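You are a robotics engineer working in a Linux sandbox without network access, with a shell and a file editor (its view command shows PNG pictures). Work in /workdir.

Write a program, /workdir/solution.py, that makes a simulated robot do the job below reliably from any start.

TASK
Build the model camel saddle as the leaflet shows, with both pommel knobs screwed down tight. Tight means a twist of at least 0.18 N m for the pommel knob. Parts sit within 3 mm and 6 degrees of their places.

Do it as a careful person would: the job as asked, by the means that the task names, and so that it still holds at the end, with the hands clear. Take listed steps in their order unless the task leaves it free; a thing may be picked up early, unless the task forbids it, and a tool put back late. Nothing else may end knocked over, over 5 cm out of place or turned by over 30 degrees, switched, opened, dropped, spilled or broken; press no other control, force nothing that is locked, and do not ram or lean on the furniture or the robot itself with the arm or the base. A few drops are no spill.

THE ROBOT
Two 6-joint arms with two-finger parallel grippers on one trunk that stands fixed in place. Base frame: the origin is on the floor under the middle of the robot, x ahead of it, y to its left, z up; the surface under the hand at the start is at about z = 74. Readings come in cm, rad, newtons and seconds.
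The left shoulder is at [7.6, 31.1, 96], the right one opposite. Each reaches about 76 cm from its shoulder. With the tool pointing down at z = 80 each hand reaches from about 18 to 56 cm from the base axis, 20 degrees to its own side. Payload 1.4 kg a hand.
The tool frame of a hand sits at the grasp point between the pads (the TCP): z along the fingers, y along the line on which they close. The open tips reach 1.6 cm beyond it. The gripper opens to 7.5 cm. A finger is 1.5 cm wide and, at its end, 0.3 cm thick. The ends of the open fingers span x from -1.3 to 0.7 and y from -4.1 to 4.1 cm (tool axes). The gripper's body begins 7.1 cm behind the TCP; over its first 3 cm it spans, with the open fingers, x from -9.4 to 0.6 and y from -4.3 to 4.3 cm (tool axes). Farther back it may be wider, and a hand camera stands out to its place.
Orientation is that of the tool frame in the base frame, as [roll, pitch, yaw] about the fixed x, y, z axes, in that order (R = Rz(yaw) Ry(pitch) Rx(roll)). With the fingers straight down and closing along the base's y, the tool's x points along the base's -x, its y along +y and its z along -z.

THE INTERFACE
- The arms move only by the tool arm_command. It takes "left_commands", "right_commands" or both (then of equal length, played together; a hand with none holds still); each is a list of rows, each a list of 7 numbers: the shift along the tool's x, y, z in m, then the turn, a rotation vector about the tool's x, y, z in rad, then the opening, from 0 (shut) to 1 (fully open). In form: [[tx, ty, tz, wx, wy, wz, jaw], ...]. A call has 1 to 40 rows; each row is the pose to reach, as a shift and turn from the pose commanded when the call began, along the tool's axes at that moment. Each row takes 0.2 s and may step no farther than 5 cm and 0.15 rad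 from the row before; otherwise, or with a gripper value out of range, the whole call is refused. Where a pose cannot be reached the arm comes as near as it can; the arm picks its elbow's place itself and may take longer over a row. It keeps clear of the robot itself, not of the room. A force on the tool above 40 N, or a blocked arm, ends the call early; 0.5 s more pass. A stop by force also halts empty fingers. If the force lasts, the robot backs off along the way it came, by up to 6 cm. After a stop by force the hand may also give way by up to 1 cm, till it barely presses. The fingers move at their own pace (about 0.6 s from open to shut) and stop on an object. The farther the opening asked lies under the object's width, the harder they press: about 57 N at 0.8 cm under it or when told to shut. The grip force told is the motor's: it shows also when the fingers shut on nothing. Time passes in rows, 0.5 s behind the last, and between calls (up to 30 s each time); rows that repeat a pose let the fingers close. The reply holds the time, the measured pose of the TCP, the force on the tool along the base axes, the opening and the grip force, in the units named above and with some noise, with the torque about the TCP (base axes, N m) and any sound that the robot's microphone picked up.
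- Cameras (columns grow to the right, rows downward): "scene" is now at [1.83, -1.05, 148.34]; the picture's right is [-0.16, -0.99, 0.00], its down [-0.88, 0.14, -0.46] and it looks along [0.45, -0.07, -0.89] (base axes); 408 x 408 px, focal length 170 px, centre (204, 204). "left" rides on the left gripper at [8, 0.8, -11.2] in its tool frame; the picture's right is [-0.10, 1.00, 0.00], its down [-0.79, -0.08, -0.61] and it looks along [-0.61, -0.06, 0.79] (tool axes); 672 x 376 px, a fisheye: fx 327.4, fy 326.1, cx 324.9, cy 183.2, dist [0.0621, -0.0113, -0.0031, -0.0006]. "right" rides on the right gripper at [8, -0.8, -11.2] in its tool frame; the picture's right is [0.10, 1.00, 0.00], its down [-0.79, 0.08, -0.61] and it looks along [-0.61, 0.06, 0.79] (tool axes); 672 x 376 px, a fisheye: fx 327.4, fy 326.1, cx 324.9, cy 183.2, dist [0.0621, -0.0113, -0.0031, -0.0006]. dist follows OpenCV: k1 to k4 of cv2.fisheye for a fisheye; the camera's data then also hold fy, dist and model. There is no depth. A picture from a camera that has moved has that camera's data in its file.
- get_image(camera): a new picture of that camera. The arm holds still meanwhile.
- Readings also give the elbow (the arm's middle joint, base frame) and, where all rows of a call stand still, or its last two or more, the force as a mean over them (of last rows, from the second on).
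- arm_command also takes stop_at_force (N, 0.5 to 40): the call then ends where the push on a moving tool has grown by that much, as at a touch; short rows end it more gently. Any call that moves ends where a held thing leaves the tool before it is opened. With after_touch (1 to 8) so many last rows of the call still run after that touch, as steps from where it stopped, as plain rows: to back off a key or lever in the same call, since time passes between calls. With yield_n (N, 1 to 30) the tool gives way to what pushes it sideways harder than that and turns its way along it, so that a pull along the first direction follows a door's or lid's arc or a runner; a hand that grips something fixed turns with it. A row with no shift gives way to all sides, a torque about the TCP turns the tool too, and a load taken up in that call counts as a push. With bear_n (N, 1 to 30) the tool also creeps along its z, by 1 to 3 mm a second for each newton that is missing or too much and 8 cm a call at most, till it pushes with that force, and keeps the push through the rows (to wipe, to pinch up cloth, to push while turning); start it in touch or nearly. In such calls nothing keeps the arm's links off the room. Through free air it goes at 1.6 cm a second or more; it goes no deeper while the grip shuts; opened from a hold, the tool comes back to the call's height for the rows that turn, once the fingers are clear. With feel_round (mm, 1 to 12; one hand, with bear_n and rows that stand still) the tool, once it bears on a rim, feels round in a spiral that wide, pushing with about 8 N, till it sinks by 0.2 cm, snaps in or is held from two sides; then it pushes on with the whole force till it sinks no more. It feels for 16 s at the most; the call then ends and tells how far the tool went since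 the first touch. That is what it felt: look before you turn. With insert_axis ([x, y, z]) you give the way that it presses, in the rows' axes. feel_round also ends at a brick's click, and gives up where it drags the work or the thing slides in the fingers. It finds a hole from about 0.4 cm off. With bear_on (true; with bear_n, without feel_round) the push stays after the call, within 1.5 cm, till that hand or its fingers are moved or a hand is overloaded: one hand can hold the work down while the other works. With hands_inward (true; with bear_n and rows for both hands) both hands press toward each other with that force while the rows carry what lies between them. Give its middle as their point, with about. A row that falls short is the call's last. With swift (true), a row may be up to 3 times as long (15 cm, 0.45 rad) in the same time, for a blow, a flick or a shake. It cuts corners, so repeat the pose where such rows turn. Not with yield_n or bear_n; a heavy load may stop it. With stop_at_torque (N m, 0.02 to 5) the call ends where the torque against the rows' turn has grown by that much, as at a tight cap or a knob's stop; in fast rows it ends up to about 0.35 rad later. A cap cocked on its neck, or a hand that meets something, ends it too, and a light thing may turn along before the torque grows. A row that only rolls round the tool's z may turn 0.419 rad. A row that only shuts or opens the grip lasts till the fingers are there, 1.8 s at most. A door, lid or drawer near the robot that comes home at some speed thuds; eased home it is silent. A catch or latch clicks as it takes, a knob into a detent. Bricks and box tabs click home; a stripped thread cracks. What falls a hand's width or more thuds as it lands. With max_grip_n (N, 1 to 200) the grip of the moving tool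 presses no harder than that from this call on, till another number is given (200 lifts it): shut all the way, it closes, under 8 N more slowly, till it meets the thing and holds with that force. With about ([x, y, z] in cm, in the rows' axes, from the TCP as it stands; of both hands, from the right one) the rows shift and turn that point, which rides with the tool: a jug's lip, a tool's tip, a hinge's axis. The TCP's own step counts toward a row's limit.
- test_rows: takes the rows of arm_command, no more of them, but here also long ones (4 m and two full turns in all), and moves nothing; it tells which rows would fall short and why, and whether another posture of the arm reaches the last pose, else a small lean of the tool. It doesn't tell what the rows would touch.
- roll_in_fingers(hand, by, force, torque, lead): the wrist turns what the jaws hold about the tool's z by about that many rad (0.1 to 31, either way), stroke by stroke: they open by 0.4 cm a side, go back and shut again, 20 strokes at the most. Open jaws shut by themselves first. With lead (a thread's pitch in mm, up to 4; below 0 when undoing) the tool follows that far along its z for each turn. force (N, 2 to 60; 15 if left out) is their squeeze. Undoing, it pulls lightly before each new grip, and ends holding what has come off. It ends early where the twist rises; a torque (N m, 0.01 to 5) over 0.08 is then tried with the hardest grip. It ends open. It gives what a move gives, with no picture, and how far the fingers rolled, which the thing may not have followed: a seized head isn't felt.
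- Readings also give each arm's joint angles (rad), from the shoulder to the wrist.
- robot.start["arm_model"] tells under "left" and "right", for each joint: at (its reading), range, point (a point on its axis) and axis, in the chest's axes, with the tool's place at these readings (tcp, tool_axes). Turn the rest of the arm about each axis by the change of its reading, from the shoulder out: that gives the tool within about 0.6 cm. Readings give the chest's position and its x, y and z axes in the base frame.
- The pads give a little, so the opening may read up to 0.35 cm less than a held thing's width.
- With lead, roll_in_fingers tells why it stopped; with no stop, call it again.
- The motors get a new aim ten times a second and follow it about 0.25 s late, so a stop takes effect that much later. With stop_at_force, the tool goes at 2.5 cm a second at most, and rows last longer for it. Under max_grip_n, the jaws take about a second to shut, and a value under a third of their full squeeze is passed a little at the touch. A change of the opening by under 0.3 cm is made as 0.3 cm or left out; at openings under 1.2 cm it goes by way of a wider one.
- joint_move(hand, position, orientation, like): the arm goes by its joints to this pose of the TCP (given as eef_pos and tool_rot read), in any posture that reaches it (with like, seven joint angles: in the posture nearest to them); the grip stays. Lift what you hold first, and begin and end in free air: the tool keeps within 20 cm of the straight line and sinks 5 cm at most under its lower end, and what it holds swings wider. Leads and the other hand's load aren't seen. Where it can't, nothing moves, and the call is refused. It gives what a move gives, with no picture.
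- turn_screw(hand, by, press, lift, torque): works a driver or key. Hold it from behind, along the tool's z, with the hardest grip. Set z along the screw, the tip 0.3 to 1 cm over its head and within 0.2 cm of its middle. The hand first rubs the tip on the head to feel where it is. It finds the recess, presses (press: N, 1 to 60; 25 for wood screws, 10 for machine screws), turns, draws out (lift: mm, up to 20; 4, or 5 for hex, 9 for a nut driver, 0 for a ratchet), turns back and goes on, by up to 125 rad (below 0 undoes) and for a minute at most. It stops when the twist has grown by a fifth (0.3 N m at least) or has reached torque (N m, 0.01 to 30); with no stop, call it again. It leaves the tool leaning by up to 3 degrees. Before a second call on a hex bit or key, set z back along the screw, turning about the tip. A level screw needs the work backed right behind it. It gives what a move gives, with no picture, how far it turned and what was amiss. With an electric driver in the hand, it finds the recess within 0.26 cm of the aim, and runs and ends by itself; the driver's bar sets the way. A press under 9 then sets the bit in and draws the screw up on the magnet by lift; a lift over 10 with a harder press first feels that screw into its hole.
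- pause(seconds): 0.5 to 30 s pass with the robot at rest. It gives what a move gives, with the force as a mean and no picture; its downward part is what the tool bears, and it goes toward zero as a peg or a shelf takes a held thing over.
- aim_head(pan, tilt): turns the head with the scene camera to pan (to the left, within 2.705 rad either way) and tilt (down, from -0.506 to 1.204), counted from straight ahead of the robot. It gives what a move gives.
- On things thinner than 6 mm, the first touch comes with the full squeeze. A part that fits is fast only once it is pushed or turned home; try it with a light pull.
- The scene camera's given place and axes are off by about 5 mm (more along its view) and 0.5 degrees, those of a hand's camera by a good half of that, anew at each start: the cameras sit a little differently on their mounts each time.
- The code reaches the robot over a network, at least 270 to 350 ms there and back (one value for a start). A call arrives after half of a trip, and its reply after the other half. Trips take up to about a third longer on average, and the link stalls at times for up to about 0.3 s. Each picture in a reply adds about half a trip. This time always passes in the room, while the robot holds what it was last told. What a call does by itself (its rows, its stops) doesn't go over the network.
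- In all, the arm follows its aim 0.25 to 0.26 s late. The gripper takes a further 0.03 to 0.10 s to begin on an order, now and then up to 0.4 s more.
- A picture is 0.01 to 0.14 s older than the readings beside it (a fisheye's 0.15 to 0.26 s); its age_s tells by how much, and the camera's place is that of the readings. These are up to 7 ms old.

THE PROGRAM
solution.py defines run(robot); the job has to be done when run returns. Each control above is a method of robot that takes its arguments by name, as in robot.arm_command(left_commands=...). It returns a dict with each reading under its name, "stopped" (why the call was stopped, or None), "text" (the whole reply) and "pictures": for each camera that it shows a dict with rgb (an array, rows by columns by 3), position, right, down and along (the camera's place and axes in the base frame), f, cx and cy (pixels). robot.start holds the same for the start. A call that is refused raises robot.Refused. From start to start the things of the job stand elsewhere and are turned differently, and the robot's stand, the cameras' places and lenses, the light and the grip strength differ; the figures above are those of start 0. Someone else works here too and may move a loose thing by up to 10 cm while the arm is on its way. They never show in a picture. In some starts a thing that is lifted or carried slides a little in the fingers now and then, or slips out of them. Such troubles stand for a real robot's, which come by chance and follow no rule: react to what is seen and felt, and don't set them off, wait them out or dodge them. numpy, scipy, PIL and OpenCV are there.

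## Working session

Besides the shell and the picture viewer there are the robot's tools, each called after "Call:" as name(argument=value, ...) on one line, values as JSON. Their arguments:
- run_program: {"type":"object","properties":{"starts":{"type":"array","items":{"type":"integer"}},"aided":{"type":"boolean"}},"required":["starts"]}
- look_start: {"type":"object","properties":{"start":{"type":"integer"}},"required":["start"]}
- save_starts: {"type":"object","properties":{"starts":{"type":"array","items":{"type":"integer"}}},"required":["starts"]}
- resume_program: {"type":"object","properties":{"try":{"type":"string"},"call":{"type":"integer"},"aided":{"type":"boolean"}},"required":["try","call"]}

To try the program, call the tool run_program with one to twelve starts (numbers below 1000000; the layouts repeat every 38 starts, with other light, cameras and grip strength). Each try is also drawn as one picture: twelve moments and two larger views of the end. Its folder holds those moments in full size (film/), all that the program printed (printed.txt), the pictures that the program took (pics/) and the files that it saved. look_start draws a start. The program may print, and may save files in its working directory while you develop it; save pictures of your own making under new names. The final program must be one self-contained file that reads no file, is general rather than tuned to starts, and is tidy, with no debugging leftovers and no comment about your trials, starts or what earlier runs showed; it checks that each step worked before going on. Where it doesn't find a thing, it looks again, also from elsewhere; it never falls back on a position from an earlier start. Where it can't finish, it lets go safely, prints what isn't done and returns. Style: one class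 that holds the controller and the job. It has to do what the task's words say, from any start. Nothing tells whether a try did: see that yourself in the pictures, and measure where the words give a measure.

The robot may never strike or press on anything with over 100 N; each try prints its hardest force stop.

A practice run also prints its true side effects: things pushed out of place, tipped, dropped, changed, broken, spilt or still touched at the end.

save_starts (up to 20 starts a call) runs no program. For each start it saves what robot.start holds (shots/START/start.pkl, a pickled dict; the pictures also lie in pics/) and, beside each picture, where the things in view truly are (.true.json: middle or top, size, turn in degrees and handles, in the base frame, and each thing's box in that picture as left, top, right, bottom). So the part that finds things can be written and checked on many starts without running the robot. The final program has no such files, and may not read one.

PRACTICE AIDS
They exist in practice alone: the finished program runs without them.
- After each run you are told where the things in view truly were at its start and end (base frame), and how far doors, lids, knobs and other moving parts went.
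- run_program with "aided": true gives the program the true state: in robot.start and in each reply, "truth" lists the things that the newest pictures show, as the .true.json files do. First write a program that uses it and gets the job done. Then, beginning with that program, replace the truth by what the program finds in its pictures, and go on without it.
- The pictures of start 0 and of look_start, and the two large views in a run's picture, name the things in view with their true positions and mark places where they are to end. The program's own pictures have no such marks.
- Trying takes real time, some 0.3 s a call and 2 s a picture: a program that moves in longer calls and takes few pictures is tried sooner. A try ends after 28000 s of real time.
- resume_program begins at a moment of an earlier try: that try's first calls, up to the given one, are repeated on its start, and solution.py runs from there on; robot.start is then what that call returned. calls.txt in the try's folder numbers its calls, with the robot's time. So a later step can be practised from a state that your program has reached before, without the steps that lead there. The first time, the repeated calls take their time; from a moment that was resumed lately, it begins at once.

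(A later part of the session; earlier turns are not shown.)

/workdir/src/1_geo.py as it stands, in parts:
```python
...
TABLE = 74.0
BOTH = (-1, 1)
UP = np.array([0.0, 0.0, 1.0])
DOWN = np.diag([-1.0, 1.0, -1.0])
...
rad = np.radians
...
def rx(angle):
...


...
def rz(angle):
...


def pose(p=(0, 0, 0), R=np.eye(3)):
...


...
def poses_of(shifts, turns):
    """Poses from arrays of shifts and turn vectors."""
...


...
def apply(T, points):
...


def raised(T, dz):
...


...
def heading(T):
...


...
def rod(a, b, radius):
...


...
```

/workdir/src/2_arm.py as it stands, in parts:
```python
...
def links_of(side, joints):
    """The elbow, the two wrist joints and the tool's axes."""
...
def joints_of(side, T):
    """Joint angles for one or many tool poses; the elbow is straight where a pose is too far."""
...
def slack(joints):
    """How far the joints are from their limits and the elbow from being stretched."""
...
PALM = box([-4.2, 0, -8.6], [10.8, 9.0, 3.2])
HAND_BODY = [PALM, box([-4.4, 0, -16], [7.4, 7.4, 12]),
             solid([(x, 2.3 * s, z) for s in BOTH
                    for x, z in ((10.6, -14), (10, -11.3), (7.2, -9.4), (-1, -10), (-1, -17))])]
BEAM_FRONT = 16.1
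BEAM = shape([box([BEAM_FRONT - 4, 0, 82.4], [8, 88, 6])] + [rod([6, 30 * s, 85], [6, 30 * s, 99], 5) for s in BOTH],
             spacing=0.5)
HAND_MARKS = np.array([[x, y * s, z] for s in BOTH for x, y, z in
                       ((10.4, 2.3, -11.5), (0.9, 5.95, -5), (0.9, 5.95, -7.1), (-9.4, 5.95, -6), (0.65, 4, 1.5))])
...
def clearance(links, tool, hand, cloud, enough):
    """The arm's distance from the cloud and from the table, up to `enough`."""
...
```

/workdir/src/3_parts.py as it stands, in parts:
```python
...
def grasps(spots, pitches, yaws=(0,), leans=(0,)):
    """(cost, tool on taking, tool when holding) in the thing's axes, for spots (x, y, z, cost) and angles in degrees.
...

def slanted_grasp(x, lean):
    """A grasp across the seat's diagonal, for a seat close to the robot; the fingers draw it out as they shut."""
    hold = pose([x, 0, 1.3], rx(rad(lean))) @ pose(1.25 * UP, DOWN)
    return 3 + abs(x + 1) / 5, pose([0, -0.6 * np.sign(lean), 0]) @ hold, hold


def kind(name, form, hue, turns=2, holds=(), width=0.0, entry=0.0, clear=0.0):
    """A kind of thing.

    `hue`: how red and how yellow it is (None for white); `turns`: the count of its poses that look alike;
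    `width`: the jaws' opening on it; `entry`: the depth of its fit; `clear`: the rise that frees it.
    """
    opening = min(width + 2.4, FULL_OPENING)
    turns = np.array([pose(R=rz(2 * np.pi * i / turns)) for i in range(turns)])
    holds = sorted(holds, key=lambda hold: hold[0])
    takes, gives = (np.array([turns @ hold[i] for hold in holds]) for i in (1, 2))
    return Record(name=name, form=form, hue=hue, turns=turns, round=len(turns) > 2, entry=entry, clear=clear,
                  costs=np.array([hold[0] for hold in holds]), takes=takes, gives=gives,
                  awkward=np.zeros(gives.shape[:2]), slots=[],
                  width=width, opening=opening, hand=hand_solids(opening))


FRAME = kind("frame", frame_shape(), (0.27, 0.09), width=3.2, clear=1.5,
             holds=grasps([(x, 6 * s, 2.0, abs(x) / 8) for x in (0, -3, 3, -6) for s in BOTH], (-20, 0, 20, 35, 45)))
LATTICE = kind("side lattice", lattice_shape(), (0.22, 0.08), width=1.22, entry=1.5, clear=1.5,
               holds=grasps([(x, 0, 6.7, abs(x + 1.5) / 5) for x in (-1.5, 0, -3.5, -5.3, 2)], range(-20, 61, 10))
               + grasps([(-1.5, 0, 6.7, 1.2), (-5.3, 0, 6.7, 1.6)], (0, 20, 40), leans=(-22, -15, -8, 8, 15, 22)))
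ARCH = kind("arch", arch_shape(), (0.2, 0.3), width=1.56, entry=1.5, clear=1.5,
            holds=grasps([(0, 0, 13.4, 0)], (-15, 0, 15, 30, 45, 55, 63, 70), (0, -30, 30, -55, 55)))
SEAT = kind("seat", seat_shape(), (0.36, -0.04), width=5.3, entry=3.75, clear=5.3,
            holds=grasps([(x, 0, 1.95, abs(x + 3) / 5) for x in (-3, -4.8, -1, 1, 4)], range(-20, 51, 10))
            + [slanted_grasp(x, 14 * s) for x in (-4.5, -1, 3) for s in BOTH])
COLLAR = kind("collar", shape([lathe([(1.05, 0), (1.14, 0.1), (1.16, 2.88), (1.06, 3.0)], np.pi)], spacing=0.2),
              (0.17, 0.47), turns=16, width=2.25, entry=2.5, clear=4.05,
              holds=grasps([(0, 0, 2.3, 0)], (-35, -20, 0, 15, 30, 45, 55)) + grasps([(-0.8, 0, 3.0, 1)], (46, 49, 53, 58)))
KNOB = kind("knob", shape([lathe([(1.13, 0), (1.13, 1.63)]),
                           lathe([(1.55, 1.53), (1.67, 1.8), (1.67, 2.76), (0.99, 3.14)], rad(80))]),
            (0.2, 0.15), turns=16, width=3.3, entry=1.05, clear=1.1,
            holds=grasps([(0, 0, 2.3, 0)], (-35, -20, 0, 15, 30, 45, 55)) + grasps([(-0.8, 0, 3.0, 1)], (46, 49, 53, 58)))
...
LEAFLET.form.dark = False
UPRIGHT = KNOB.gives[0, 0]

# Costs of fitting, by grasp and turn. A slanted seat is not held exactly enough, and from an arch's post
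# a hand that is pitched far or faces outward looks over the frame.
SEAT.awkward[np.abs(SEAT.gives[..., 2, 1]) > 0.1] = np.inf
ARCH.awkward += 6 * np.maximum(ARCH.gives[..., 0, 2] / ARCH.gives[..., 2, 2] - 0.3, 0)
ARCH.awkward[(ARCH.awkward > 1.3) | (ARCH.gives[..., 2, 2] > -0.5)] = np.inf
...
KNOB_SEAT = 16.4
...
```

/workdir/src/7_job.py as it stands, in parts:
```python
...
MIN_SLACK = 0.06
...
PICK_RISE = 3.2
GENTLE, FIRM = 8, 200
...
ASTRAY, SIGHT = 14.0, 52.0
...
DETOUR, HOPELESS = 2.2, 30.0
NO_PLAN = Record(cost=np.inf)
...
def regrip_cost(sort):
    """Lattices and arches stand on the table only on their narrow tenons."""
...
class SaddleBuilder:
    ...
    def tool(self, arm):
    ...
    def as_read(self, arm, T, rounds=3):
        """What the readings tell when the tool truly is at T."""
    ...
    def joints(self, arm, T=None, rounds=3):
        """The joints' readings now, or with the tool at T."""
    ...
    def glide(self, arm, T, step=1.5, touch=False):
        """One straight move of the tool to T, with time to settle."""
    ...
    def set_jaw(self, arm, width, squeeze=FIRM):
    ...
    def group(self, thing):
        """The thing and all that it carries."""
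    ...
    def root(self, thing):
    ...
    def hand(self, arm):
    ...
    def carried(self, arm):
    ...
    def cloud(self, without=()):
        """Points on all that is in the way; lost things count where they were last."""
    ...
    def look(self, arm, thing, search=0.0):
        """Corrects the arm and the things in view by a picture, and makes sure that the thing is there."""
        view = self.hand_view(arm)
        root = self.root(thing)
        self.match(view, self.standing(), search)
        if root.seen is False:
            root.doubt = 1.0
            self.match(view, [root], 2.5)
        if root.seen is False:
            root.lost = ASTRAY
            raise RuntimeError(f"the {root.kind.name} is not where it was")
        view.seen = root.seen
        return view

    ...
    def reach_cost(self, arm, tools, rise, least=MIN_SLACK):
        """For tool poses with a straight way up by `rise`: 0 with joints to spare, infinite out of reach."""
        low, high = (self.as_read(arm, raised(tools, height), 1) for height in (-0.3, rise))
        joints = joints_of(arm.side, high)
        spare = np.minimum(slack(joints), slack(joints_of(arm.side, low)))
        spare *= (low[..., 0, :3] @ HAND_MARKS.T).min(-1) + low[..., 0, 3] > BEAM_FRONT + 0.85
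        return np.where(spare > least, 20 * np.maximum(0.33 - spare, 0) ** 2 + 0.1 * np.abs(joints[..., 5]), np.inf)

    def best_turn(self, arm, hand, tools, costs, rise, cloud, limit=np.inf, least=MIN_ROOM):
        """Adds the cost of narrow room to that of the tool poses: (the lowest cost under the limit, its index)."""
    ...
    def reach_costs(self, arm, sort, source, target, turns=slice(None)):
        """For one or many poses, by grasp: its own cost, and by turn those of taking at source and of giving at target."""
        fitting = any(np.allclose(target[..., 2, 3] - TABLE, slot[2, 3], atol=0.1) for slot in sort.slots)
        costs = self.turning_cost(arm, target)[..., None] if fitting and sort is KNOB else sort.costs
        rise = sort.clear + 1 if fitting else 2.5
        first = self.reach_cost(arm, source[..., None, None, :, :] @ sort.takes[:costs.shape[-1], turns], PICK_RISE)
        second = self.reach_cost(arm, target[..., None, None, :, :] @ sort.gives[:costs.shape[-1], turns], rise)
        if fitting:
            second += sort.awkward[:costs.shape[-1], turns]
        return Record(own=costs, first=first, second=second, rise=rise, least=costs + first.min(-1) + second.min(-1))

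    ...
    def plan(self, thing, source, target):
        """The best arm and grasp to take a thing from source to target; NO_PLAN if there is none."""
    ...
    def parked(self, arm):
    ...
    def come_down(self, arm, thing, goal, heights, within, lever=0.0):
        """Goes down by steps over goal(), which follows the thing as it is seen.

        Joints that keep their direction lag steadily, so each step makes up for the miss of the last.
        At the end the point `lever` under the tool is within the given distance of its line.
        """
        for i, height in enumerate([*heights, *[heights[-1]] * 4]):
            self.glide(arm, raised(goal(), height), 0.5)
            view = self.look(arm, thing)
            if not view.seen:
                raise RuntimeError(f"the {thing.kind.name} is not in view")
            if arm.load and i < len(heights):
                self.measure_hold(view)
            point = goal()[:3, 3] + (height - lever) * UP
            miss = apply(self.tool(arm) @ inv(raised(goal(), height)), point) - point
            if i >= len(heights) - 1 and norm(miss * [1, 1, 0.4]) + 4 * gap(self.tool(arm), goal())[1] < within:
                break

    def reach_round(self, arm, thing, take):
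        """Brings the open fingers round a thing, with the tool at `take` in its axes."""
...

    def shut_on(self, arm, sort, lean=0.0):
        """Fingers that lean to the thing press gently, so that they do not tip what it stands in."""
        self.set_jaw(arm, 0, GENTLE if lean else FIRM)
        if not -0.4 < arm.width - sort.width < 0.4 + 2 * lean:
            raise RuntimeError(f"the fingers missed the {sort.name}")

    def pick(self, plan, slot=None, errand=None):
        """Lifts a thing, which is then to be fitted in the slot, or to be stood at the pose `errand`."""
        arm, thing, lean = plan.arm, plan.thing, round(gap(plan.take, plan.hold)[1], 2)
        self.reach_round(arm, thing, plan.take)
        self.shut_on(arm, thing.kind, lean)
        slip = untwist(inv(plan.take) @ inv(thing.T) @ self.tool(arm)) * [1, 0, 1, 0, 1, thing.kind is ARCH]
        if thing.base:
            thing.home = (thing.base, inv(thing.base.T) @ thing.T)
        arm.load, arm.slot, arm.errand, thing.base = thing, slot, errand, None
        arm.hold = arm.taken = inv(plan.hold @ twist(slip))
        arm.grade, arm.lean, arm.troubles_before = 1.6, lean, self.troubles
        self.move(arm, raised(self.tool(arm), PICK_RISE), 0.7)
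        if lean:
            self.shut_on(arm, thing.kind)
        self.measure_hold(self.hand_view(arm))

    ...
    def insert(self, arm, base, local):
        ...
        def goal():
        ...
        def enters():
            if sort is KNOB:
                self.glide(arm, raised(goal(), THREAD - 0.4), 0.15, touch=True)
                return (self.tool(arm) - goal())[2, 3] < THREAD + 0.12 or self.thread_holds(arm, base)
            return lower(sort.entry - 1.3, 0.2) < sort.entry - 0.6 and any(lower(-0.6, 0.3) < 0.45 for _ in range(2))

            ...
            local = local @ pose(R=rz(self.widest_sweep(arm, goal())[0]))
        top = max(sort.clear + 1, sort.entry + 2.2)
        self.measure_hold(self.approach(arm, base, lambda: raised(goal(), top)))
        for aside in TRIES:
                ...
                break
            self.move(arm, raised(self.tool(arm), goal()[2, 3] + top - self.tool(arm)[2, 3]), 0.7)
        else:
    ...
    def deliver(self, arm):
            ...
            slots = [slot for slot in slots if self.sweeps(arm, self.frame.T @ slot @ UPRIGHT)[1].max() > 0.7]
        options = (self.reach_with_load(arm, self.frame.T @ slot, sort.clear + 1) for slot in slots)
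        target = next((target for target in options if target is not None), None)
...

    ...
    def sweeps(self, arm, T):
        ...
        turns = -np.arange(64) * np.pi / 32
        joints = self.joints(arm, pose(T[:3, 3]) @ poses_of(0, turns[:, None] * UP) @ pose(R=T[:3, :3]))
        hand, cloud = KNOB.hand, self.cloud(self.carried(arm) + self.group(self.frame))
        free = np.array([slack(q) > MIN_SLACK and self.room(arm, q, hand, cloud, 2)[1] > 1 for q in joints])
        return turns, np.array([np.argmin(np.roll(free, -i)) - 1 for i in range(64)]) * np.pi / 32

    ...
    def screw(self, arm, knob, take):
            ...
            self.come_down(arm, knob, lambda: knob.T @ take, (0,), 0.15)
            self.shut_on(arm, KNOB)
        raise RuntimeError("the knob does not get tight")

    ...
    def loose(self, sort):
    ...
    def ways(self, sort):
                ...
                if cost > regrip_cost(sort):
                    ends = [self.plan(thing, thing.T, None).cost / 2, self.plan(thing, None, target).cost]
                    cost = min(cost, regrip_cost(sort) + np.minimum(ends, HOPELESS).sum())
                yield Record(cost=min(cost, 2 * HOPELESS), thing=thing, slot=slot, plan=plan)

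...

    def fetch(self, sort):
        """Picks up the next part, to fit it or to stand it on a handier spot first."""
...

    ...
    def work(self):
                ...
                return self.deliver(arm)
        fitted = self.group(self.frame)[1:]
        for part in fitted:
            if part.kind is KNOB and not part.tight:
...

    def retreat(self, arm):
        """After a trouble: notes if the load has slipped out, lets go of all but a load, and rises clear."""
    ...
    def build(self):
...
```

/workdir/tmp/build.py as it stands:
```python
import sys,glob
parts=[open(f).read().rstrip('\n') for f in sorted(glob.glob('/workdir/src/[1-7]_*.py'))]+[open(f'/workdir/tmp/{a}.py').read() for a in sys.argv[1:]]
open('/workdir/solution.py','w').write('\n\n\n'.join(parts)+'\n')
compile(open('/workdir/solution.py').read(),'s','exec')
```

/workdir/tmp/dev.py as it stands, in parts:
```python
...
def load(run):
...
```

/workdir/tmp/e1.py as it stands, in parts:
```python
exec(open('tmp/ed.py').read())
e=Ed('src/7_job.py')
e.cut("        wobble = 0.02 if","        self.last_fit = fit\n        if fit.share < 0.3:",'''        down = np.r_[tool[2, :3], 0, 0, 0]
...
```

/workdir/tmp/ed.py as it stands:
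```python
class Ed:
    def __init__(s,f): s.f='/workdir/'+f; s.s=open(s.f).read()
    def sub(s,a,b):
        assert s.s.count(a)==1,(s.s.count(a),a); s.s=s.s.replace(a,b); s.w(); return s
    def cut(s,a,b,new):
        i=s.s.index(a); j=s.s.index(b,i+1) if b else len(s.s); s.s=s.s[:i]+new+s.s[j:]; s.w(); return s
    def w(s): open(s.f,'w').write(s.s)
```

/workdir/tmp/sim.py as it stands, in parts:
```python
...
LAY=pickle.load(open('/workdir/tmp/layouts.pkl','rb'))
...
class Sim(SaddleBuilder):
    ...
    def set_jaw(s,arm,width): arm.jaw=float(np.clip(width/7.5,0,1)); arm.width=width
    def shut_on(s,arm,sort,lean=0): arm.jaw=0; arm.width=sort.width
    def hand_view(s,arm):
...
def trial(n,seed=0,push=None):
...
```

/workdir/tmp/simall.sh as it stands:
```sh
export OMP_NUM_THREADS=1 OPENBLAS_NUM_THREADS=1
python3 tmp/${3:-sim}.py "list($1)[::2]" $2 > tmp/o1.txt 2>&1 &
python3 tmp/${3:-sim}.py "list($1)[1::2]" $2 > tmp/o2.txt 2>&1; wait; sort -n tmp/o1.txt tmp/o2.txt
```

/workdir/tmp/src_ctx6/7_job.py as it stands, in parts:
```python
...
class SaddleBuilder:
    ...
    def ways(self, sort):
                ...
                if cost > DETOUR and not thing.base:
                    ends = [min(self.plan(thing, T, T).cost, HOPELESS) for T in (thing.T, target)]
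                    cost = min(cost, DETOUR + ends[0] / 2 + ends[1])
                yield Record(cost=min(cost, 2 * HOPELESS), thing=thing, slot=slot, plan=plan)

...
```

```bash
cd /workdir && python3 - <<'E'
exec(open('tmp/ed.py').read())
j=Ed('src/7_job.py')
j.sub("""                    ends = [self.plan(thing, thing.T, None).cost / 2, self.plan(thing, None, target).cost]
                    cost = min(cost, regrip_cost(sort) + np.minimum(ends, HOPELESS).sum())
""","""                    ends = [min(self.plan(thing, T, T).cost, HOPELESS) for T in (thing.T, target)]
                    cost = min(cost, regrip_cost(sort) + ends[0] / 2 + ends[1])
""")
E
sed -i 's/sort -n tmp\/o1.txt tmp\/o2.txt/sort -s -n tmp\/o1.txt tmp\/o2.txt | grep -v "^   *[~^a-z]"/' tmp/simall.sh; python3 tmp/build.py devjob v2; timeout 570 bash tmp/simall.sh "range(38)" 1 | cut -c1-220
```

```text
 0 ok 18s >Fl0(34,3,90) Lr0 Lr10 Al0 Al15 Sr10 Cl0 Cl15 Kr0s4.0 >Kr30(48,4,68) Kl0s4.2
 1 ok 20s >Fl0(34,3,105) Lr0 Lr0 Al0 Al15 Sr10 Cl0 Cl15 Kr0s4.1 >Kr30(48,8,23) Kl0s4.0
 2 ok 20s >Fl0(34,18,135) Ll20 Ll30 Al0 Al15 Sl0 Cl0 Cl0 >Kr0(36,-4,22) Kl0s4.2 >Kr45(36,-4,0) Kl0s4.1
 3 ok 19s >Fr0(29,6,90) Lr10 Lr0 Al0 Al0 Sl30 Cl0 Cl0 Kr0s4.2 >Kr0(28,-12,45) Kl0s4.1
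 4 ok 23s >Cl0(28,28,0) >Fl0(29,3,90) Lr0 Lr0 Al0 Al15 Sr0 Cl0 Cl15 Kr0s4.2 >Kr30(44,8,135) Kl0s4.2
 5 ok 30s >Kr0(36,-44,135) >Fr35(36,-6,150) Lr0 Lr0 Al55c3.2 >Al70(52,8,45)c3.7 Al30 Sr-10 Cl0 Cl30 Kr0s4.2 Kr0s4.2
 6 ok 16s >Fl0(34,21,120) Ll30 Lr30 Al0 Al0 >Sr0(32,-16,135) Sl10 Cl0 Cl0 Kl0s4.0 >Kr-35(24,4,90) Kl0s4.2
 7 ok 13s >Fl0(34,9,60) Lr10 Lr10 Al0 Al0 Sl0 Cl0 Cl-35 Kr0s4.1 >Kr55(24,-8,90)c2.7 Kl0s4.2
 8 ok 19s >Fl0(34,-6,135) Lr0 Lr0 Al0 Al30c2.6 Sr0 Cl0 Cr49c4.8 Kr0s4.1 Kr0s4.1
 9 ok 20s >Kl0(40,32,23) >Fl0(36,6,90) Lr30 Lr50 Al0 Al15 Sr10 Cl0 Cl15 Kl0s4.1 Kr0s4.1
10 ok 21s >Fr0(29,0,90) Lr0 Lr-20 Al15 Al15 Sr0 Cl0 Cl15 Kr0s4.1 >Kr30(44,4,0) Kl0s4.0
11 ok 13s >Fl0(29,12,90) Lr0 Lr20 Al0 Al0 Sr20 Cl0 Cl0 Kl0s4.3 Kl0s4.1
12 ok 31s >Sr10(52,-36,0) >Fl0(34,9,60) Lr0 Lr10 Al0 Al-15 Sr10 Cl0 Cl0 Kr0s4.1 >Kr30(48,4,68) Kl0s4.0
13 FAIL 26s >Fl0(34,3,120) Ll60 Ll60c2.8 Al0 Al15 Sr40c2.6 VIEW40 Cl0 Cl15 Kl0s4.1 Kr0 !the_hand's_goal_is_blocked_or_out_@approach<approach
14 ok 22s >Sr0(52,-20,90)c8.9 >Fl0(34,15,60) Lr20 Lr20 Al0 Al0 Sr30 Cl0 Cl-20 >Kr0(44,0,23) Kl0s4.1 >Kr45(48,12,45) Kl0s4.1
15 ok 25s >Sl40(52,40,135)c2.6 >Fr0(29,-21,90) Lr0 Lr0 Al15 Ar55 Sl30 Cl30 Cr58c3.7 Kr0s4.3 Kr0s4.2
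16 ok 16s >Fl0(32,9,75) Lr0 Lr10 Al0 Al0 Sr10 Cl0 Cl0 Kl0s4.1 Kr0s4.1
17 ok 19s >Fl0(32,15,90) Lr0 Lr20 Al0 Al0 Sl10 Cl0 Cl-20 Kl0s4.0 >Kr30(36,-4,0) Kl0s4.1
18 ok 26s >Cl0(36,28,0) >Cl0(32,40,158) >Fl0(36,9,90) Lr0 Lr30 Al15 Al-15 Sr20 Cl0 Cl15 Kr0s4.2 >Kl55(52,20,22)c2.6 Kl0s4.2
19 FAIL 22s >Fl0(32,6,90) Lr0 Lr10 Al0 Al0 Sr10 Cl0 !no_arm_can_bring_the_collar@work<g
20 ok 29s >Sl0(36,44,45) >Cl0(28,28,90) >Fl0(34,3,90) Lr10 Lr0 Al0 Al15 Sl10 Cl0 Cl15 Kr0s4.1 >Kl45(48,16,45) Kl0s4.1
21 ok 22s >Fl0(39,21,90) Lr30 Ll30 Al0 Al0 Sl0 Cl-35 Cr49c2.6 >Kr0(36,-4,90) Kl0s4.2 >Kr0(36,-4,135) Kl0s4.2
22 ok 17s >Fl0(32,-0,90) Lr10 Lr50 Al0 Al15 Sr0 Cl0 Cl15 Kr0s4.1 >Kr30(48,12,90) Kl0s4.0
23 FAIL 20s >Fl0(29,3,90) Lr0 Lr0 Al0 Al0 Sr0 Cl0 !no_arm_can_bring_the_collar@work<g
24 ok 15s Ll10 Ll20 Al0 Al0 Sl0 Cl0 Cl-35 >Kr0(28,-12,112) Kl0s4.0 >Kr0(28,-8,112) Kl0s4.0
25 ok 21s >Sr0(32,-40,135)c8.7 >Fl0(32,-6,105) Lr0 Lr20 Al0 Al15 Sr0 Cl0 Cl30 Kr0s4.2 Kr0s4.1
26 ok 23s >Cr0(36,-20,158) >Fl0(34,6,75) Lr0 Lr10 Al0 Al15 Sr10 Cl0 Cr0 Kr0s4.1 >Kr30(28,-12,68) Kl0s4.1
27 FAIL 14s Ll20 Ll30 Al0 Al15 Sl40 VIEW72 Cl0 !no_arm_can_bring_the_collar@work<g
28 ok 18s >Fl0(39,21,30) Ll30 Ll40 Al0 Al15 Sl10 Cl0 Cl0 Kl0s4.2 >Kr0(32,-8,68) Kl0s4.3
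29 ok 16s >Fl0(32,6,75) Lr0 Lr10 Al0 Al15 Sr20 Cl0 Cr30 Kr0s4.1 >Kr30(44,-0,158) Kl0s4.1
30 ok 23s >Cr0(28,-12,112) >Fl0(29,6,90) Lr0 Lr10 Al15 Al-15 Sr10 Cl0 Cr0 Kr0s4.1 >Kr45(44,8,90)c3.2 Kl0s4.2
31 ok 29s >Kr0(44,-16,135) >Cl0(32,40,0) >Fl0(36,3,90) Lr20 Lr50 Al0 Al15 Sr10 Cl0 Cl30 Kr0s4.1 >Kr0(32,-16,67) Kl0s4.1
32 ok 57s >Sr0(52,-32,0) >Kr0(36,-28,0) >Kr0(36,-20,23) >Fl20(42,0,90) Lr20~15c3.3 Lr0~22c4.2 Al0 Al30 Sr20 Cl15 Cl30 Kr0s4.2 >Kr30(36,20,45) Kl0s4.2
33 ok 23s >Fl0(32,3,75) Lr0 Lr-10 Al0 Al15 Sr10 Cl15 Cl-35 Kr0s4.2 >Kr45(48,12,90) Kl0s4.1
34 ok 20s >Cl0(28,44,90) >Fl0(32,9,75) Lr10 Lr10 Al0 Al0 Sr20 Cl0 Cl0 Kr0s4.1 >Kr30(44,4,158) Kl0s4.0
35 ok 19s >Fl0(32,15,105) Lr10 Ll40 Al0 Al0 Sl0 Cl0 Cl0 >Kr0(28,-8,68) Kl0s4.1 >Kr0(36,-4,90) Kl0s4.2
36 ok 19s >Fl0(36,3,75) Lr0 Lr20 Al0 Al15 Sr20 Cl0 Cl15 >Kr45(24,20,45) Kl0s4.1 >Kr45(48,-28,0) Kr0s4.1
37 ok 16s >Fl0(34,9,90) Lr0 Lr20 Al15 Al-15 Sl20 Cl0 Cl15 Kr0s4.0 >Kr58(48,16,158)c4.6 Kl0s4.1
```

```bash
cd /workdir && cat > tmp/q3.py <<'E'
__name__='x'
exec(open('/workdir/tmp/sim.py').read())
for n in range(38):
    o=[f"{k}({T[0,3]:.1f},{T[1,3]:.1f},{np.degrees(heading(T))%180:.0f})" for k,v in LAY[n]['T'].items() for T in v if T[0,3]<25]
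    if o: print(n,*o)
import re
O=pickle.load(open('runs/026_start0/probe.pkl','rb'))
R=[]
for (y,z,yaw,pitch,jaw),P,r in O:
    m=re.search(r"row (\d+): the arm would meet the robot's body; short by ([\d.]+)",r['text'])
    if m and z<78.5:
        T=P[int(m.group(1))-1];R.append([y,z,yaw,pitch,T[0,3]+float(m.group(2)),apply(T,HAND_BODY[2].corners)[:,2].min(),apply(T,PALM.corners)[:,2].min()])
R=np.array(R);print(R[np.argsort(R[:,4])][:32])
E
python3 tmp/q3.py
```

```text
3 seat(24.7,-24.2,58)
6 collar(22.9,12.8,114) knob(21.8,4.2,91)
7 seat(23.7,-12.2,104) collar(21.4,23.5,142) collar(22.4,42.5,132)
8 collar(18.8,17.9,37)
10 collar(23.7,16.4,58)
12 collar(23.7,20.3,2) collar(24.2,27.2,151)
14 seat(21.1,2.5,94) collar(24.9,21.4,164)
15 collar(20.7,26.5,148) knob(22.7,-3.7,176)
17 collar(22.1,45.3,69)
19 collar(19.7,6.4,169) collar(22.5,32.0,53)
21 collar(22.0,27.6,42) collar(22.1,9.4,80)
23 collar(19.3,19.4,53)
24 collar(20.7,14.6,56)
25 seat(22.8,3.9,83) collar(23.7,27.8,47)
27 collar(19.5,48.3,103)
33 collar(21.9,23.3,1)
34 seat(23.3,-16.2,78)
35 collar(24.6,37.2,8)
36 collar(23.0,38.2,8)
[[ 43.27  76.71  -1.54 -16.65  16.4   86.    80.67]
 [ 18.39  77.44   7.54 -33.38  16.6   85.24  78.  ]
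 [ 44.12  76.57  21.02   0.    16.8   85.97  83.57]
 [ -3.14  76.38  12.   -23.01  16.9   85.19  79.07]
 [ -2.2   77.16  12.8  -26.72  17.1   85.65  79.1 ]
 [ 43.92  75.61  24.77   0.    17.1   85.01  82.61]
 [  4.13  76.56 -12.59 -18.26  17.3   85.75  80.2 ]
 [  9.87  75.71   2.87   0.    17.4   85.11  82.71]
 [ -1.08  77.46  -3.65   0.    17.5   86.86  84.46]
 [ -3.95  77.47   7.04  -5.96  17.5   87.31  83.43]
 [ 48.6   77.88  -3.3    0.87  17.6   87.17  84.86]
 [  9.91  77.43   5.39   0.    17.6   86.83  84.43]
 [ 49.36  77.6   10.76  16.82  17.7   84.51  83.95]
 [ 42.76  77.77  46.12   0.    17.8   87.17  84.77]
 [  4.87  76.73 -13.73 -11.19  17.8   86.35  81.74]
 [ -7.18  77.37  -7.49   0.    17.9   86.77  84.37]
 [ -1.33  77.19  -8.52   0.    18.    86.59  84.19]
 [ 39.32  77.77  -8.24   0.    18.    87.17  84.77]
 [ 37.71  77.81   4.27   0.    18.1   87.21  84.81]
 [ 39.33  77.61  -9.23   0.    18.1   87.01  84.61]
 [  9.51  76.45  30.8  -31.28  18.2   84.48  77.45]
 [ 24.31  77.39  25.   -21.71  18.3   86.31  80.34]
 [ -2.48  77.29  15.52   0.    18.6   86.69  84.29]
 [  3.54  75.64 -21.51  -6.15  18.7   85.48  81.57]
 [ 40.4   77.12 -16.35   0.    18.8   86.52  84.12]
 [ -4.09  75.59 -16.31   0.    18.8   84.99  82.59]
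 [ 39.29  76.4    9.61   0.    18.8   85.8   83.4 ]
 [ 38.6   76.88  13.75   0.    18.9   86.28  83.88]
 [ -5.07  76.61  30.62 -16.47  18.9   85.91  80.6 ]
 [-12.78  77.67   5.44  11.96  19.1   85.38  84.27]
 [ 20.88  75.79   9.71   0.    19.2   85.19  82.79]
 [  2.12  77.32  21.22   0.    19.2   86.72  84.32]]
```

```bash
cd /workdir && python3 - <<'E'
exec(open('tmp/ed.py').read())
p=Ed('src/3_parts.py')
p.cut("def slanted_grasp","def kind(",'''def side_grasp(x, side, lean):
    """A grasp from one side, for a seat close to the robot; the fingers draw the seat out as they shut."""
    hold = pose([x, 0, 1.3], rx(-side * rad(lean))) @ pose((0.65 + lean / 23) * UP, DOWN)
    return 0.5 + abs(x + 3) / 5 + lean / 7, pose([0, 0.55 * side, 0]) @ hold, hold


''')
p.sub("[slanted_grasp(x, 14 * s) for x in (-4.5, -1, 3) for s in BOTH])","[side_grasp(*choice) for choice in product((-4.5, -1, 3), BOTH, (0, 8, 14))])")
p.s=p.s.replace(""",
              holds=grasps([(0, 0, 2.3, 0)], (-35, -20, 0, 15, 30, 45, 55)) + grasps([(-0.8, 0, 3.0, 1)], (46, 49, 53, 58)))""",", holds=ROUND_GRASPS)").replace(""",
            holds=grasps([(0, 0, 2.3, 0)], (-35, -20, 0, 15, 30, 45, 55)) + grasps([(-0.8, 0, 3.0, 1)], (46, 49, 53, 58)))""",", holds=ROUND_GRASPS)");p.w()
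p.sub("COLLAR = kind(","""ROUND_GRASPS = (grasps([(0, 0, 2.3, 0)], (-35, -20, 0, 15, 30, 45, 55)) + grasps([(0, 0, 3.1, 1)], (-20, 0))
                + grasps([(-0.8, 0, 3.0, 1)], (46, 49, 53, 58)))
COLLAR = kind(""")
a=Ed('src/2_arm.py')
a.sub("BEAM_FRONT = 16.1","BEAM_FRONT, BEAM_TOP = 16.1, 85.4").sub("0, 82.4], [8, 88, 6])] + [rod([6, 30 * s, 85], [6, 30 * s, 99], 5) for s in BOTH],\n             spacing","0, BEAM_TOP - 3], [8, 88, 6])]\n             + [rod([6, 30 * s, 85], [6, 30 * s, 99], 6.5) for s in BOTH], spacing")
j=Ed('src/7_job.py')
j.sub("""        spare *= (low[..., 0, :3] @ HAND_MARKS.T).min(-1) + low[..., 0, 3] > BEAM_FRONT + 0.85
""","""        x, z = (low[..., axis, :3] @ HAND_MARKS.T + low[..., axis, 3:] for axis in (0, 2))
        spare *= np.maximum(x - BEAM_FRONT, z - BEAM_TOP).min(-1) > 0.85
""")
E
timeout 570 bash tmp/simall.sh "[8,13,14,15,19,23,25,27,21,7]" 1 | cut -c1-220;timeout 570 bash tmp/simall.sh "[8,13,14,15,19,23,25,27,5,32]" 2 | cut -c1-220
```

```text
 7 ok 14s >Fl0(34,9,45) Lr0 Lr10 Al0 Al0 Sl0 Cl0 Cl-20 Kr0s4.1 >Kr55(32,28,22)c2.6 Kl0s4.1
 8 ok 21s >Fl0(34,3,60) Lr0 Lr0 Al0 Al15 Sr10 Cl0 Cr0c2.6 VIEW0 Kr0s4.1 >Kr-20(24,-12,67) Kl0s4.0
13 FAIL 24s >Fl0(34,3,120) Ll60 Ll60c2.8 Al0 Al15 Sr40c2.6 VIEW40 Cl0 Cl15 Kl0s4.1 Kr0 !the_hand's_goal_is_blocked_or_out_@approach<approach
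14 ok 23s >Sr0(52,-20,90)c8.6 >Fl0(34,12,30) Lr10 Ll20 Al0 Al0 Sr30 Cl0 Cl0 >Kr0(44,0,23) Kl0s4.1 >Kr45(48,4,68) Kl0s4.1
15 ok 22s >Kr0(48,-32,113) >Fr0(29,6,90) Lr0 Lr0 Al0 Al0 Sr10 Cl15 Cl-20 Kr0s4.1 >Kr0(32,-12,68) Kl0s4.2
19 ok 23s >Cl-20(28,20,157) >Fl0(34,6,30) Lr0 Lr10 Al0 Al0 Sr10 Cl0 Cl15 Kr0s4.1 >Kr30(32,-12,90) Kl0s4.1
21 ok 22s >Fl0(36,21,45) Lr30 Ll30 Al0 Al0 Sl0 Cl-20 Cl0 >Kr0(36,-4,90) Kl0s4.2 >Kr0(36,-4,135) Kl0s4.2
23 ok 16s >Fl0(34,3,45) Lr0 Lr0 Al0 Al0 Sr10 Cl0 Cl-20 Kr0s4.1 >Kr30(32,20,135) Kl0s4.2
25 ok 22s >Fl0(36,0,75) Lr0 Lr20 Al0 Al15 Sl40 VIEW72 Cl0 Cl15 Kr0s4.2 >Kr0(24,-16,23) Kl0s4.0
27 ok 11s Ll20 Ll30 Al0 Al15 Sl40 VIEW72 Cl0 Cl0 Kl0s4.3 Kl0s4.1
 5 FAIL 59s >Sr-10(44,-44,0) >Kl0(44,12,45) >Fr35(34,-6,135) Lr0 Lr0 >Al70(52,4,0)c3.4 Al30 !no_arm_can_bring_the_arch@work<g
 8 ok 19s >Fl0(34,-3,135) Lr0 Lr0 Al0 Al30 Sr0 Cl15 Cr0 VIEW0 Kr0s4.0 Kr0s4.1
13 ok 18s Ll50 Ll60c2.6 Al0 Al15 Sr20 Cl0 Cl30 Kl0s4.1 Kr0s4.0
14 FAIL 12s Ll10 Lr10 Al0 Al0 !no_arm_can_bring_the_seat@work<g
15 ok 23s >Kr0(48,-32,113) >Fl0(29,6,90) Lr0 Lr0 Al0 Al15 Sr10 Cl15 Cl-20 Kr0s4.1 >Kr0(28,-12,45) Kl0s4.1
19 ok 24s >Cl-20(28,20,157) >Fl0(34,6,45) Lr0 Lr0 Al0 Al0 Sr10 Cl0 Cl-20 Kr0s4.2 >Kr30(24,-12,135) Kl0s4.0
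23 ok 19s >Fl0(29,3,90) Lr0 Lr0 Al0 Al15 Sr10 Cl15 Cl0 VIEW0 Kr0s4.0 >Kr30(44,8,0) Kl0s4.2
25 ok 23s >Fl0(36,0,75) Lr0 Lr20 Al0 Al15 Sl30 Cl0 Cl15 Kr0s4.0 >Kr0(28,-20,90) Kl0s4.2
27 ok 12s Ll20 Ll30 Al0 Al0 Sl40 VIEW71 Cl0 Cl0 Kl0s4.3 Kl0s4.1
32 ok 22s >Kr0(36,-16,23) >Cl0(36,40,158) >Fl0(42,6,90) Lr0~8 Lr20~22c4.3 Al0 Al15 Sr20 Cl0 Cl15 Kl0s4.0 Kr0s2.1
```

```bash
cd /workdir && cat > tmp/q4.py <<'E'
__name__='x'
exec(open('/workdir/tmp/sim.py').read())
def why(s,sort,top=6):
    for t in s.loose(sort):
        print(t.T[:3,3]);cl=s.cloud([t]);R=[]
        for a in s.arms:
            for i in range(len(sort.costs)):
                for j in range(len(sort.turns)):
                    T=t.T@sort.takes[i,j];low,high=(s.as_read(a,raised(T,h),1) for h in (-.3,PICK_RISE));q=joints_of(a.side,low)
                    X=apply(low,HAND_MARKS);beam=np.maximum(X[:,0]-BEAM_FRONT,X[:,2]-BEAM_TOP).min()
                    room=min(clearance(links_of(a.side,q)[0],raised(T,h),sort.hand,cl,1.5) for h in (0,1.6,3.2));sl=min(slack(q),slack(joints_of(a.side,high)))
                    R.append((min((sl-.06)*5,beam-.85,room-.15),a.name,sort.takes[i,j][:3,3],sort.takes[i,j][:3,2],f'slack {sl:.2f} beam {beam:.2f} room {room:.2f}',q))
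        for r in sorted(R,key=lambda r:-r[0])[:top]: print('  ',*r[1:])
if len(sys.argv)>1:
    s=trial(int(sys.argv[1]),int(sys.argv[2]));why(s,eval(sys.argv[3]))
E
export OMP_NUM_THREADS=1; python3 tmp/q4.py 5 2 ARCH & python3 tmp/q4.py 14 2 SEAT; python3 - <<'E'
exec(open('/workdir/tmp/q4.py').read())
class S2(Sim):
    def travel(s,arm,goal):
        try: super().travel(arm,goal)
        except RuntimeError:
            print(goal,slack(goal),s.room(arm,goal,s.hand(arm),s.cloud(s.carried(arm)),5));raise
Sim=S2
s=Sim(13,1);s.build()
E
wait
```

```text
14 FAIL 12s Ll10 Lr10 Al0 Al0 !no_arm_can_bring_the_seat@work<g
[21.1  2.5 74. ]
   left [3.   0.85 2.52] [ 0.   -0.24 -0.97] slack 0.73 beam 0.10 room 0.37 [-1.04  0.69  1.84  0.63 -0.26 -0.45]
   right [4.5  0.85 2.52] [-0.   -0.24 -0.97] slack 0.72 beam -0.14 room 0.37 [1.04 0.68 1.87 0.7  0.18 0.66]
   left [-1.    0.85  2.52] [ 0.   -0.24 -0.97] slack 0.82 beam -0.21 room 0.37 [-0.99  0.59  2.01  0.56 -0.25 -0.5 ]
   right [1.   0.85 2.52] [-0.   -0.24 -0.97] slack 0.67 beam -0.26 room 0.37 [1.08 0.76 1.72 0.75 0.19 0.62]
   right [-3.    0.85  2.52] [-0.   -0.24 -0.97] slack 0.58 beam -0.37 room 0.37 [1.13 0.86 1.54 0.83 0.2  0.57]
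   left [-4.5   0.85  2.52] [ 0.   -0.24 -0.97] slack 0.89 beam -0.47 room 0.37 [-0.94  0.51  2.15  0.51 -0.25 -0.56]
[ 0.65  0.96  0.51  1.69  0.   -0.09] -0.14972588470376613 (array([38.39, -4.63, 95.95]), np.float64(2.1994695428392226))
trouble: the hand's goal is blocked or out of reach
[ 0.65  0.96  0.51  1.69  0.   -0.09] -0.14972588470376613 (array([38.39, -4.63, 95.95]), np.float64(2.1994695428392226))
trouble: the hand's goal is blocked or out of reach
[ 0.65  0.96  0.51  1.69  0.   -0.09] -0.14972588470376613 (array([38.39, -4.63, 95.95]), np.float64(2.1994695428392226))
trouble: the hand's goal is blocked or out of reach
not done: fit the knob
 5 FAIL 59s >Sr-10(44,-44,0) >Kl0(44,12,45) >Fr35(34,-6,135) Lr0 Lr0 >Al70(52,4,0)c3.4 Al30 !no_arm_can_bring_the_arch@work<g
[77.19 13.08 75.1 ]
   left [ 0.   0.  13.4] [-0.26  0.   -0.97] slack -0.05 beam 49.97 room 1.50 [-0.23  1.34  0.24  1.43  0.18  0.93]
   left [ 0.   0.  13.4] [-0.22  0.13 -0.97] slack -0.05 beam 47.99 room 1.50 [-0.23  1.34  0.24  1.35  0.09  0.4 ]
   left [ 0.   0.  13.4] [-0.5   0.   -0.87] slack -0.05 beam 48.85 room 1.50 [-0.28  1.34  0.24  1.3   0.41  0.93]
   left [ 0.   0.  13.4] [ 0.15  0.21 -0.97] slack -0.05 beam 53.92 room 1.50 [-0.11  1.38  0.24  1.48 -0.3   1.79]
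   left [ 0.   0.  13.4] [-0.15  0.21 -0.97] slack -0.05 beam 47.87 room 1.50 [-0.23  1.34  0.24  1.33 -0.02 -0.03]
   left [ 0.   0.  13.4] [ 0.15  0.21 -0.97] slack -0.05 beam 54.35 room 1.50 [-0.23  1.33  0.24  1.51 -0.25 -1.26]
```

```bash
cd /workdir && python3 - <<'E'
exec(open('tmp/ed.py').read())
p=Ed('src/3_parts.py')
p.cut("def side_grasp","def kind(","")
p.sub("""
            + [side_grasp(*choice) for choice in product((-4.5, -1, 3), BOTH, (0, 8, 14))])""",")")
p.cut("# Costs of fitting, by grasp","ARCH.awkward +=","""# Costs of fitting, by grasp and turn: a hand on an arch that is pitched far or faces outward looks over the frame.
""")
p.sub("UPRIGHT = KNOB.gives[0, 0]\n","""UPRIGHT = KNOB.gives[0, 0]
HOOKS = np.array([half_turn @ pose([8.8 * i - 0.15, 3.85 * j, 1.9], DOWN)
                  for half_turn, i, j in product(SEAT.turns, BOTH, BOTH)])
""")
p.sub("(-15, 0, 15, 30, 45, 55, 63, 70)","(-15, 0, 15, 30, 45, 55, 63, 70, 77)")
p.sub("entry=0.0, clear=0.0","entry=0.0, rise=0.0").sub("`clear`: the rise that frees it","`rise`: the height it is fitted from").sub("clear=clear","rise=rise")
p.sub("width=3.2, clear=1.5,","width=3.2,").sub("width=1.22, entry=1.5, clear=1.5","width=1.22, entry=1.5, rise=3.6").sub("width=1.56, entry=1.5, clear=1.5","width=1.56, entry=1.5, rise=3.6").sub("clear=5.3","rise=6.3").sub("clear=4.05","rise=5.05").sub("clear=1.1","rise=3.2")
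j=Ed('src/7_job.py')
j.sub("rise = sort.clear + 1 if fitting","rise = sort.rise if fitting").sub("        top = max(sort.clear + 1, sort.entry + 2.2)\n","").sub("raised(goal(), top)","raised(goal(), sort.rise)").sub("goal()[2, 3] + top -","goal()[2, 3] + sort.rise -").sub("slot, sort.clear + 1)","slot, sort.rise)")
j.cut("""        joints = self.joints(arm, pose(T[:3, 3]) @ poses_of(0, turns""","""        return turns, np.array([np.argmin""","""        tools = pose(T[:3, 3]) @ poses_of(0, turns[:, None] * UP) @ pose(R=T[:3, :3])
        cloud = self.cloud(self.carried(arm) + self.group(self.frame))
        free = np.isfinite(self.reach_cost(arm, tools, KNOB.rise))
        free[free] = [self.room(arm, joints, KNOB.hand, cloud, 2)[1] > 1 for joints in self.joints(arm, tools)[free]]
""")
j.sub("""            view = self.look(arm, thing)
            if not view.seen:
                raise RuntimeError(f"the {thing.kind.name} is not in view")
""","""            view = self.look(arm, thing)
""").sub("        view.seen = root.seen\n","")
j.cut("    def shut_on(self","    def pick(",'''    def shut_on(self, arm, thing, lean=0.0):
        """Fingers that lean to the thing press gently, so that they do not tip what it stands in."""
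        self.set_jaw(arm, 0, GENTLE if lean else FIRM)
        if not -0.4 < arm.width - thing.kind.width < 0.4 + 2 * lean:
            if thing is not arm.load:
                self.root(thing).lost = ASTRAY
            raise RuntimeError(f"the fingers missed the {thing.kind.name}")

''')
j.sub("self.shut_on(arm, thing.kind, lean)","self.shut_on(arm, thing, lean)").sub("self.shut_on(arm, thing.kind)","self.shut_on(arm, thing)")
j.s=j.s.replace("self.shut_on(arm, KNOB)","self.shut_on(arm, knob)");j.w()
j.sub("""    def fetch(self, sort):""",'''    def draw_out(self, seat):
        """Draws a seat that lies too near the robot to be gripped outward, with one finger in one of its holes."""
        tools, cloud = seat.T @ HOOKS, self.cloud([seat])
        options = [(*self.best_turn(arm, SEAT.hand, tools, self.reach_cost(arm, tools, PICK_RISE), PICK_RISE, cloud), arm)
                   for arm in self.arms]
        _, index, arm = min(options, key=lambda option: option[0])
        if index is None:
            raise RuntimeError("no finger gets to the seat")
        self.reach_round(arm, seat, HOOKS[index])
        seat.lost = ASTRAY
        self.set_jaw(arm, 3)
        self.glide(arm, pose([3.5, 0, 0]) @ self.tool(arm), 0.3, touch=True)
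        self.retreat(arm)

    def fetch(self, sort):''')
j.sub("""        fitted = self.group(self.frame)[1:]
        for part in fitted:""","""        for seat in self.loose(SEAT):
            if seat.T[0, 3] < BEAM_FRONT + 8 and self.plan(seat, seat.T, seat.T) is NO_PLAN:
                return self.draw_out(seat)
        fitted = self.group(self.frame)[1:]
        for part in fitted:""")
s=Ed('tmp/sim.py')
s.sub("def shut_on(s,arm,sort,lean=0): arm.jaw=0; arm.width=sort.width","""def shut_on(s,arm,t,lean=0): arm.jaw=0; arm.width=t.kind.width
    def draw_out(s,seat):
        s.out.append('HOOK'); super().draw_out(seat); seat.lost=0.; a=[a for a in s.arms if not s.parked(a)][0]
        seat.T=pose([1.7,0,0])@seat.T@pose(R=rz(-.38*np.sign(a.read[1,3]-seat.T[1,3])))""")
E
grep -n "\.clear\b" src/*.py tmp/devjob.py; python3 tmp/build.py devjob v2; timeout 570 bash tmp/simall.sh "[13,14,25,5]" 1 | cut -c1-220;timeout 570 bash tmp/simall.sh "[13,14,25,5]" 2 | cut -c1-220
```

```text
 5 ok 30s >Sr-10(48,-44,0) >Kr0(28,-20,0) >Fr35(34,-6,135) Lr0 Lr0 Al55c3.2 >Al70(52,8,45)c3.7 Al30 Sr0 Cl0 Cr0 Kr0s4.1 Kr0s4.1
13 ok 23s >Fl0(34,3,120) Ll60 Ll60c2.8 Al0 Al15 Sr40c2.6 VIEW40 Cl0 Cl15 Kl0s4.1 Kr0s0.8
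14 FAIL 25s HOOK Ll20 Lr30 Al0 Al0 Sl40c3.0 VIEW72 Cl0 Cl0 >Kr0(24,0,135) Kl0 !the_hand_has_no_room_to_turn_the_k@screw<insert !the_hand_has_no_room_to_turn_the_k@screw_on<work
25 ok 21s >Fl0(36,0,75) Lr0 Lr20 Al0 Al15 Sl40 VIEW72 Cl0 Cl15 Kr0s4.2 >Kr0(24,-16,23) Kl0s4.0
 5 ok 32s >Sr-10(44,-44,0) >Kl0(44,12,45) >Fr35(34,-6,135) Lr0 Lr0 >Al70(52,4,0)c3.4 Al30 >Al77(52,4,0)c4.3 Al30 Sr0 Cr0 Cl0 Kr0s4.1 Kl0s4.1
13 ok 19s Ll50 Ll60c2.6 Al0 Al15 Sr20 Cl0 Cl30 Kl0s4.1 Kr0s1.9
14 ok 20s HOOK Ll10 Lr20 Al0 Al0 Sl40 VIEW72 Cl0 Cl0 >Kr0(24,-12,158) Kl0s4.2 >Kr30(24,20,68) Kl0s4.2
25 ok 23s >Fl0(36,0,75) Lr0 Lr20 Al0 Al15 Sl30 Cl0 Cl15 Kr0s1.2 >Kr0(28,-20,90) Kl0s1.8
```

```bash
cd /workdir && python3 - <<'E'
exec(open('tmp/ed.py').read())
p=Ed('src/3_parts.py')
p.sub("""a hand on an arch that is pitched far or faces outward looks over the frame.
""","""a hand that is pitched far or faces outward looks over the frame.
SEAT.awkward += 20 * np.maximum(SEAT.gives[..., 2, 2] + 0.85, 0)
""")
j=Ed('src/7_job.py')
j.cut("""        free = np.isfinite(self.reach_cost(arm, tools, KNOB.rise))""","""        return turns, np.array([np.argmin""","""        joints = self.joints(arm, tools)
        free = np.isfinite(self.reach_cost(arm, tools, KNOB.rise, 0.0)) & (slack(joints) > MIN_SLACK)
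        free[free] = [self.room(arm, angles, KNOB.hand, cloud, 2)[1] > 1 for angles in joints[free]]
""")
j.sub("""        return np.where(spare > least, 20 * np.maximum(0.33 - spare, 0) ** 2 + 0.1 * np.abs(joints[..., 5]), np.inf)
""","""        costs = 20 * np.maximum(0.33 - spare, 0) ** 2 + 30 * np.maximum(0.12 - spare, 0) + 0.1 * np.abs(joints[..., 5])
        return np.where(spare > least, costs, np.inf)
""")
j.sub("""        tools = pose(T[:3, 3]) @ poses_of(0, turns""","""        place = [*T[:2, 3], TABLE + KNOB_SEAT + UPRIGHT[2, 3]]
        tools = pose(place) @ poses_of(0, turns""")
E
python3 tmp/build.py devjob v2; timeout 570 bash tmp/simall.sh "[13,14,25,27]" 1 | cut -c1-220;timeout 570 bash tmp/simall.sh "[13,14,25,27]" 2 | cut -c1-220
```

```text
13 ok 25s >Fl0(34,3,120) Ll60 Ll60c2.8 Al0 Al15 Sr30c3.2 Cl0 Cl15 Kl0s4.1 Kr0s1.1
14 ok 28s HOOK Ll20 Lr30 Al0 Al0 Sl-20c3.9 Cl0 Cl0 >Kr0(24,0,135) Kl0s1.4 >Kr45(24,-0,68) Kl0s4.1
25 ok 22s >Fl0(36,0,75) Lr0 Lr20 Al0 Al15 Sl40c3.9 VIEW72 Cl0 Cl15 Kr0s4.2 >Kr0(24,-16,23) Kl0s4.0
27 ok 15s Ll20 Ll30 Al0 Al15 >Sr0(24,-16,90) Sl0 Cl0 Cl0 Kl0s4.3 Kl0s4.1
13 ok 19s Ll50 Ll60c2.6 Al0 Al15 Sr20 Cl0 Cl30 Kl0s4.1 Kr0s4.0
14 ok 21s HOOK Ll10 Lr20 Al0 Al0 Sl-20c3.3 Cl0 Cl0 >Kr0(24,-12,158) Kl0s4.2 >Kr30(24,20,68) Kl0s4.2
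25 ok 24s >Fl0(36,0,75) Lr0 Lr20 Al0 Al15 Sl30 Cl0 Cl15 Kr0s4.0 >Kr0(28,-20,90) Kl0s4.2
27 ok 15s Ll20 Ll30 Al0 Al0 >Sr0(24,-16,90) Sl0 Cl0 Cl0 Kl0s4.3 Kl0s4.1
```

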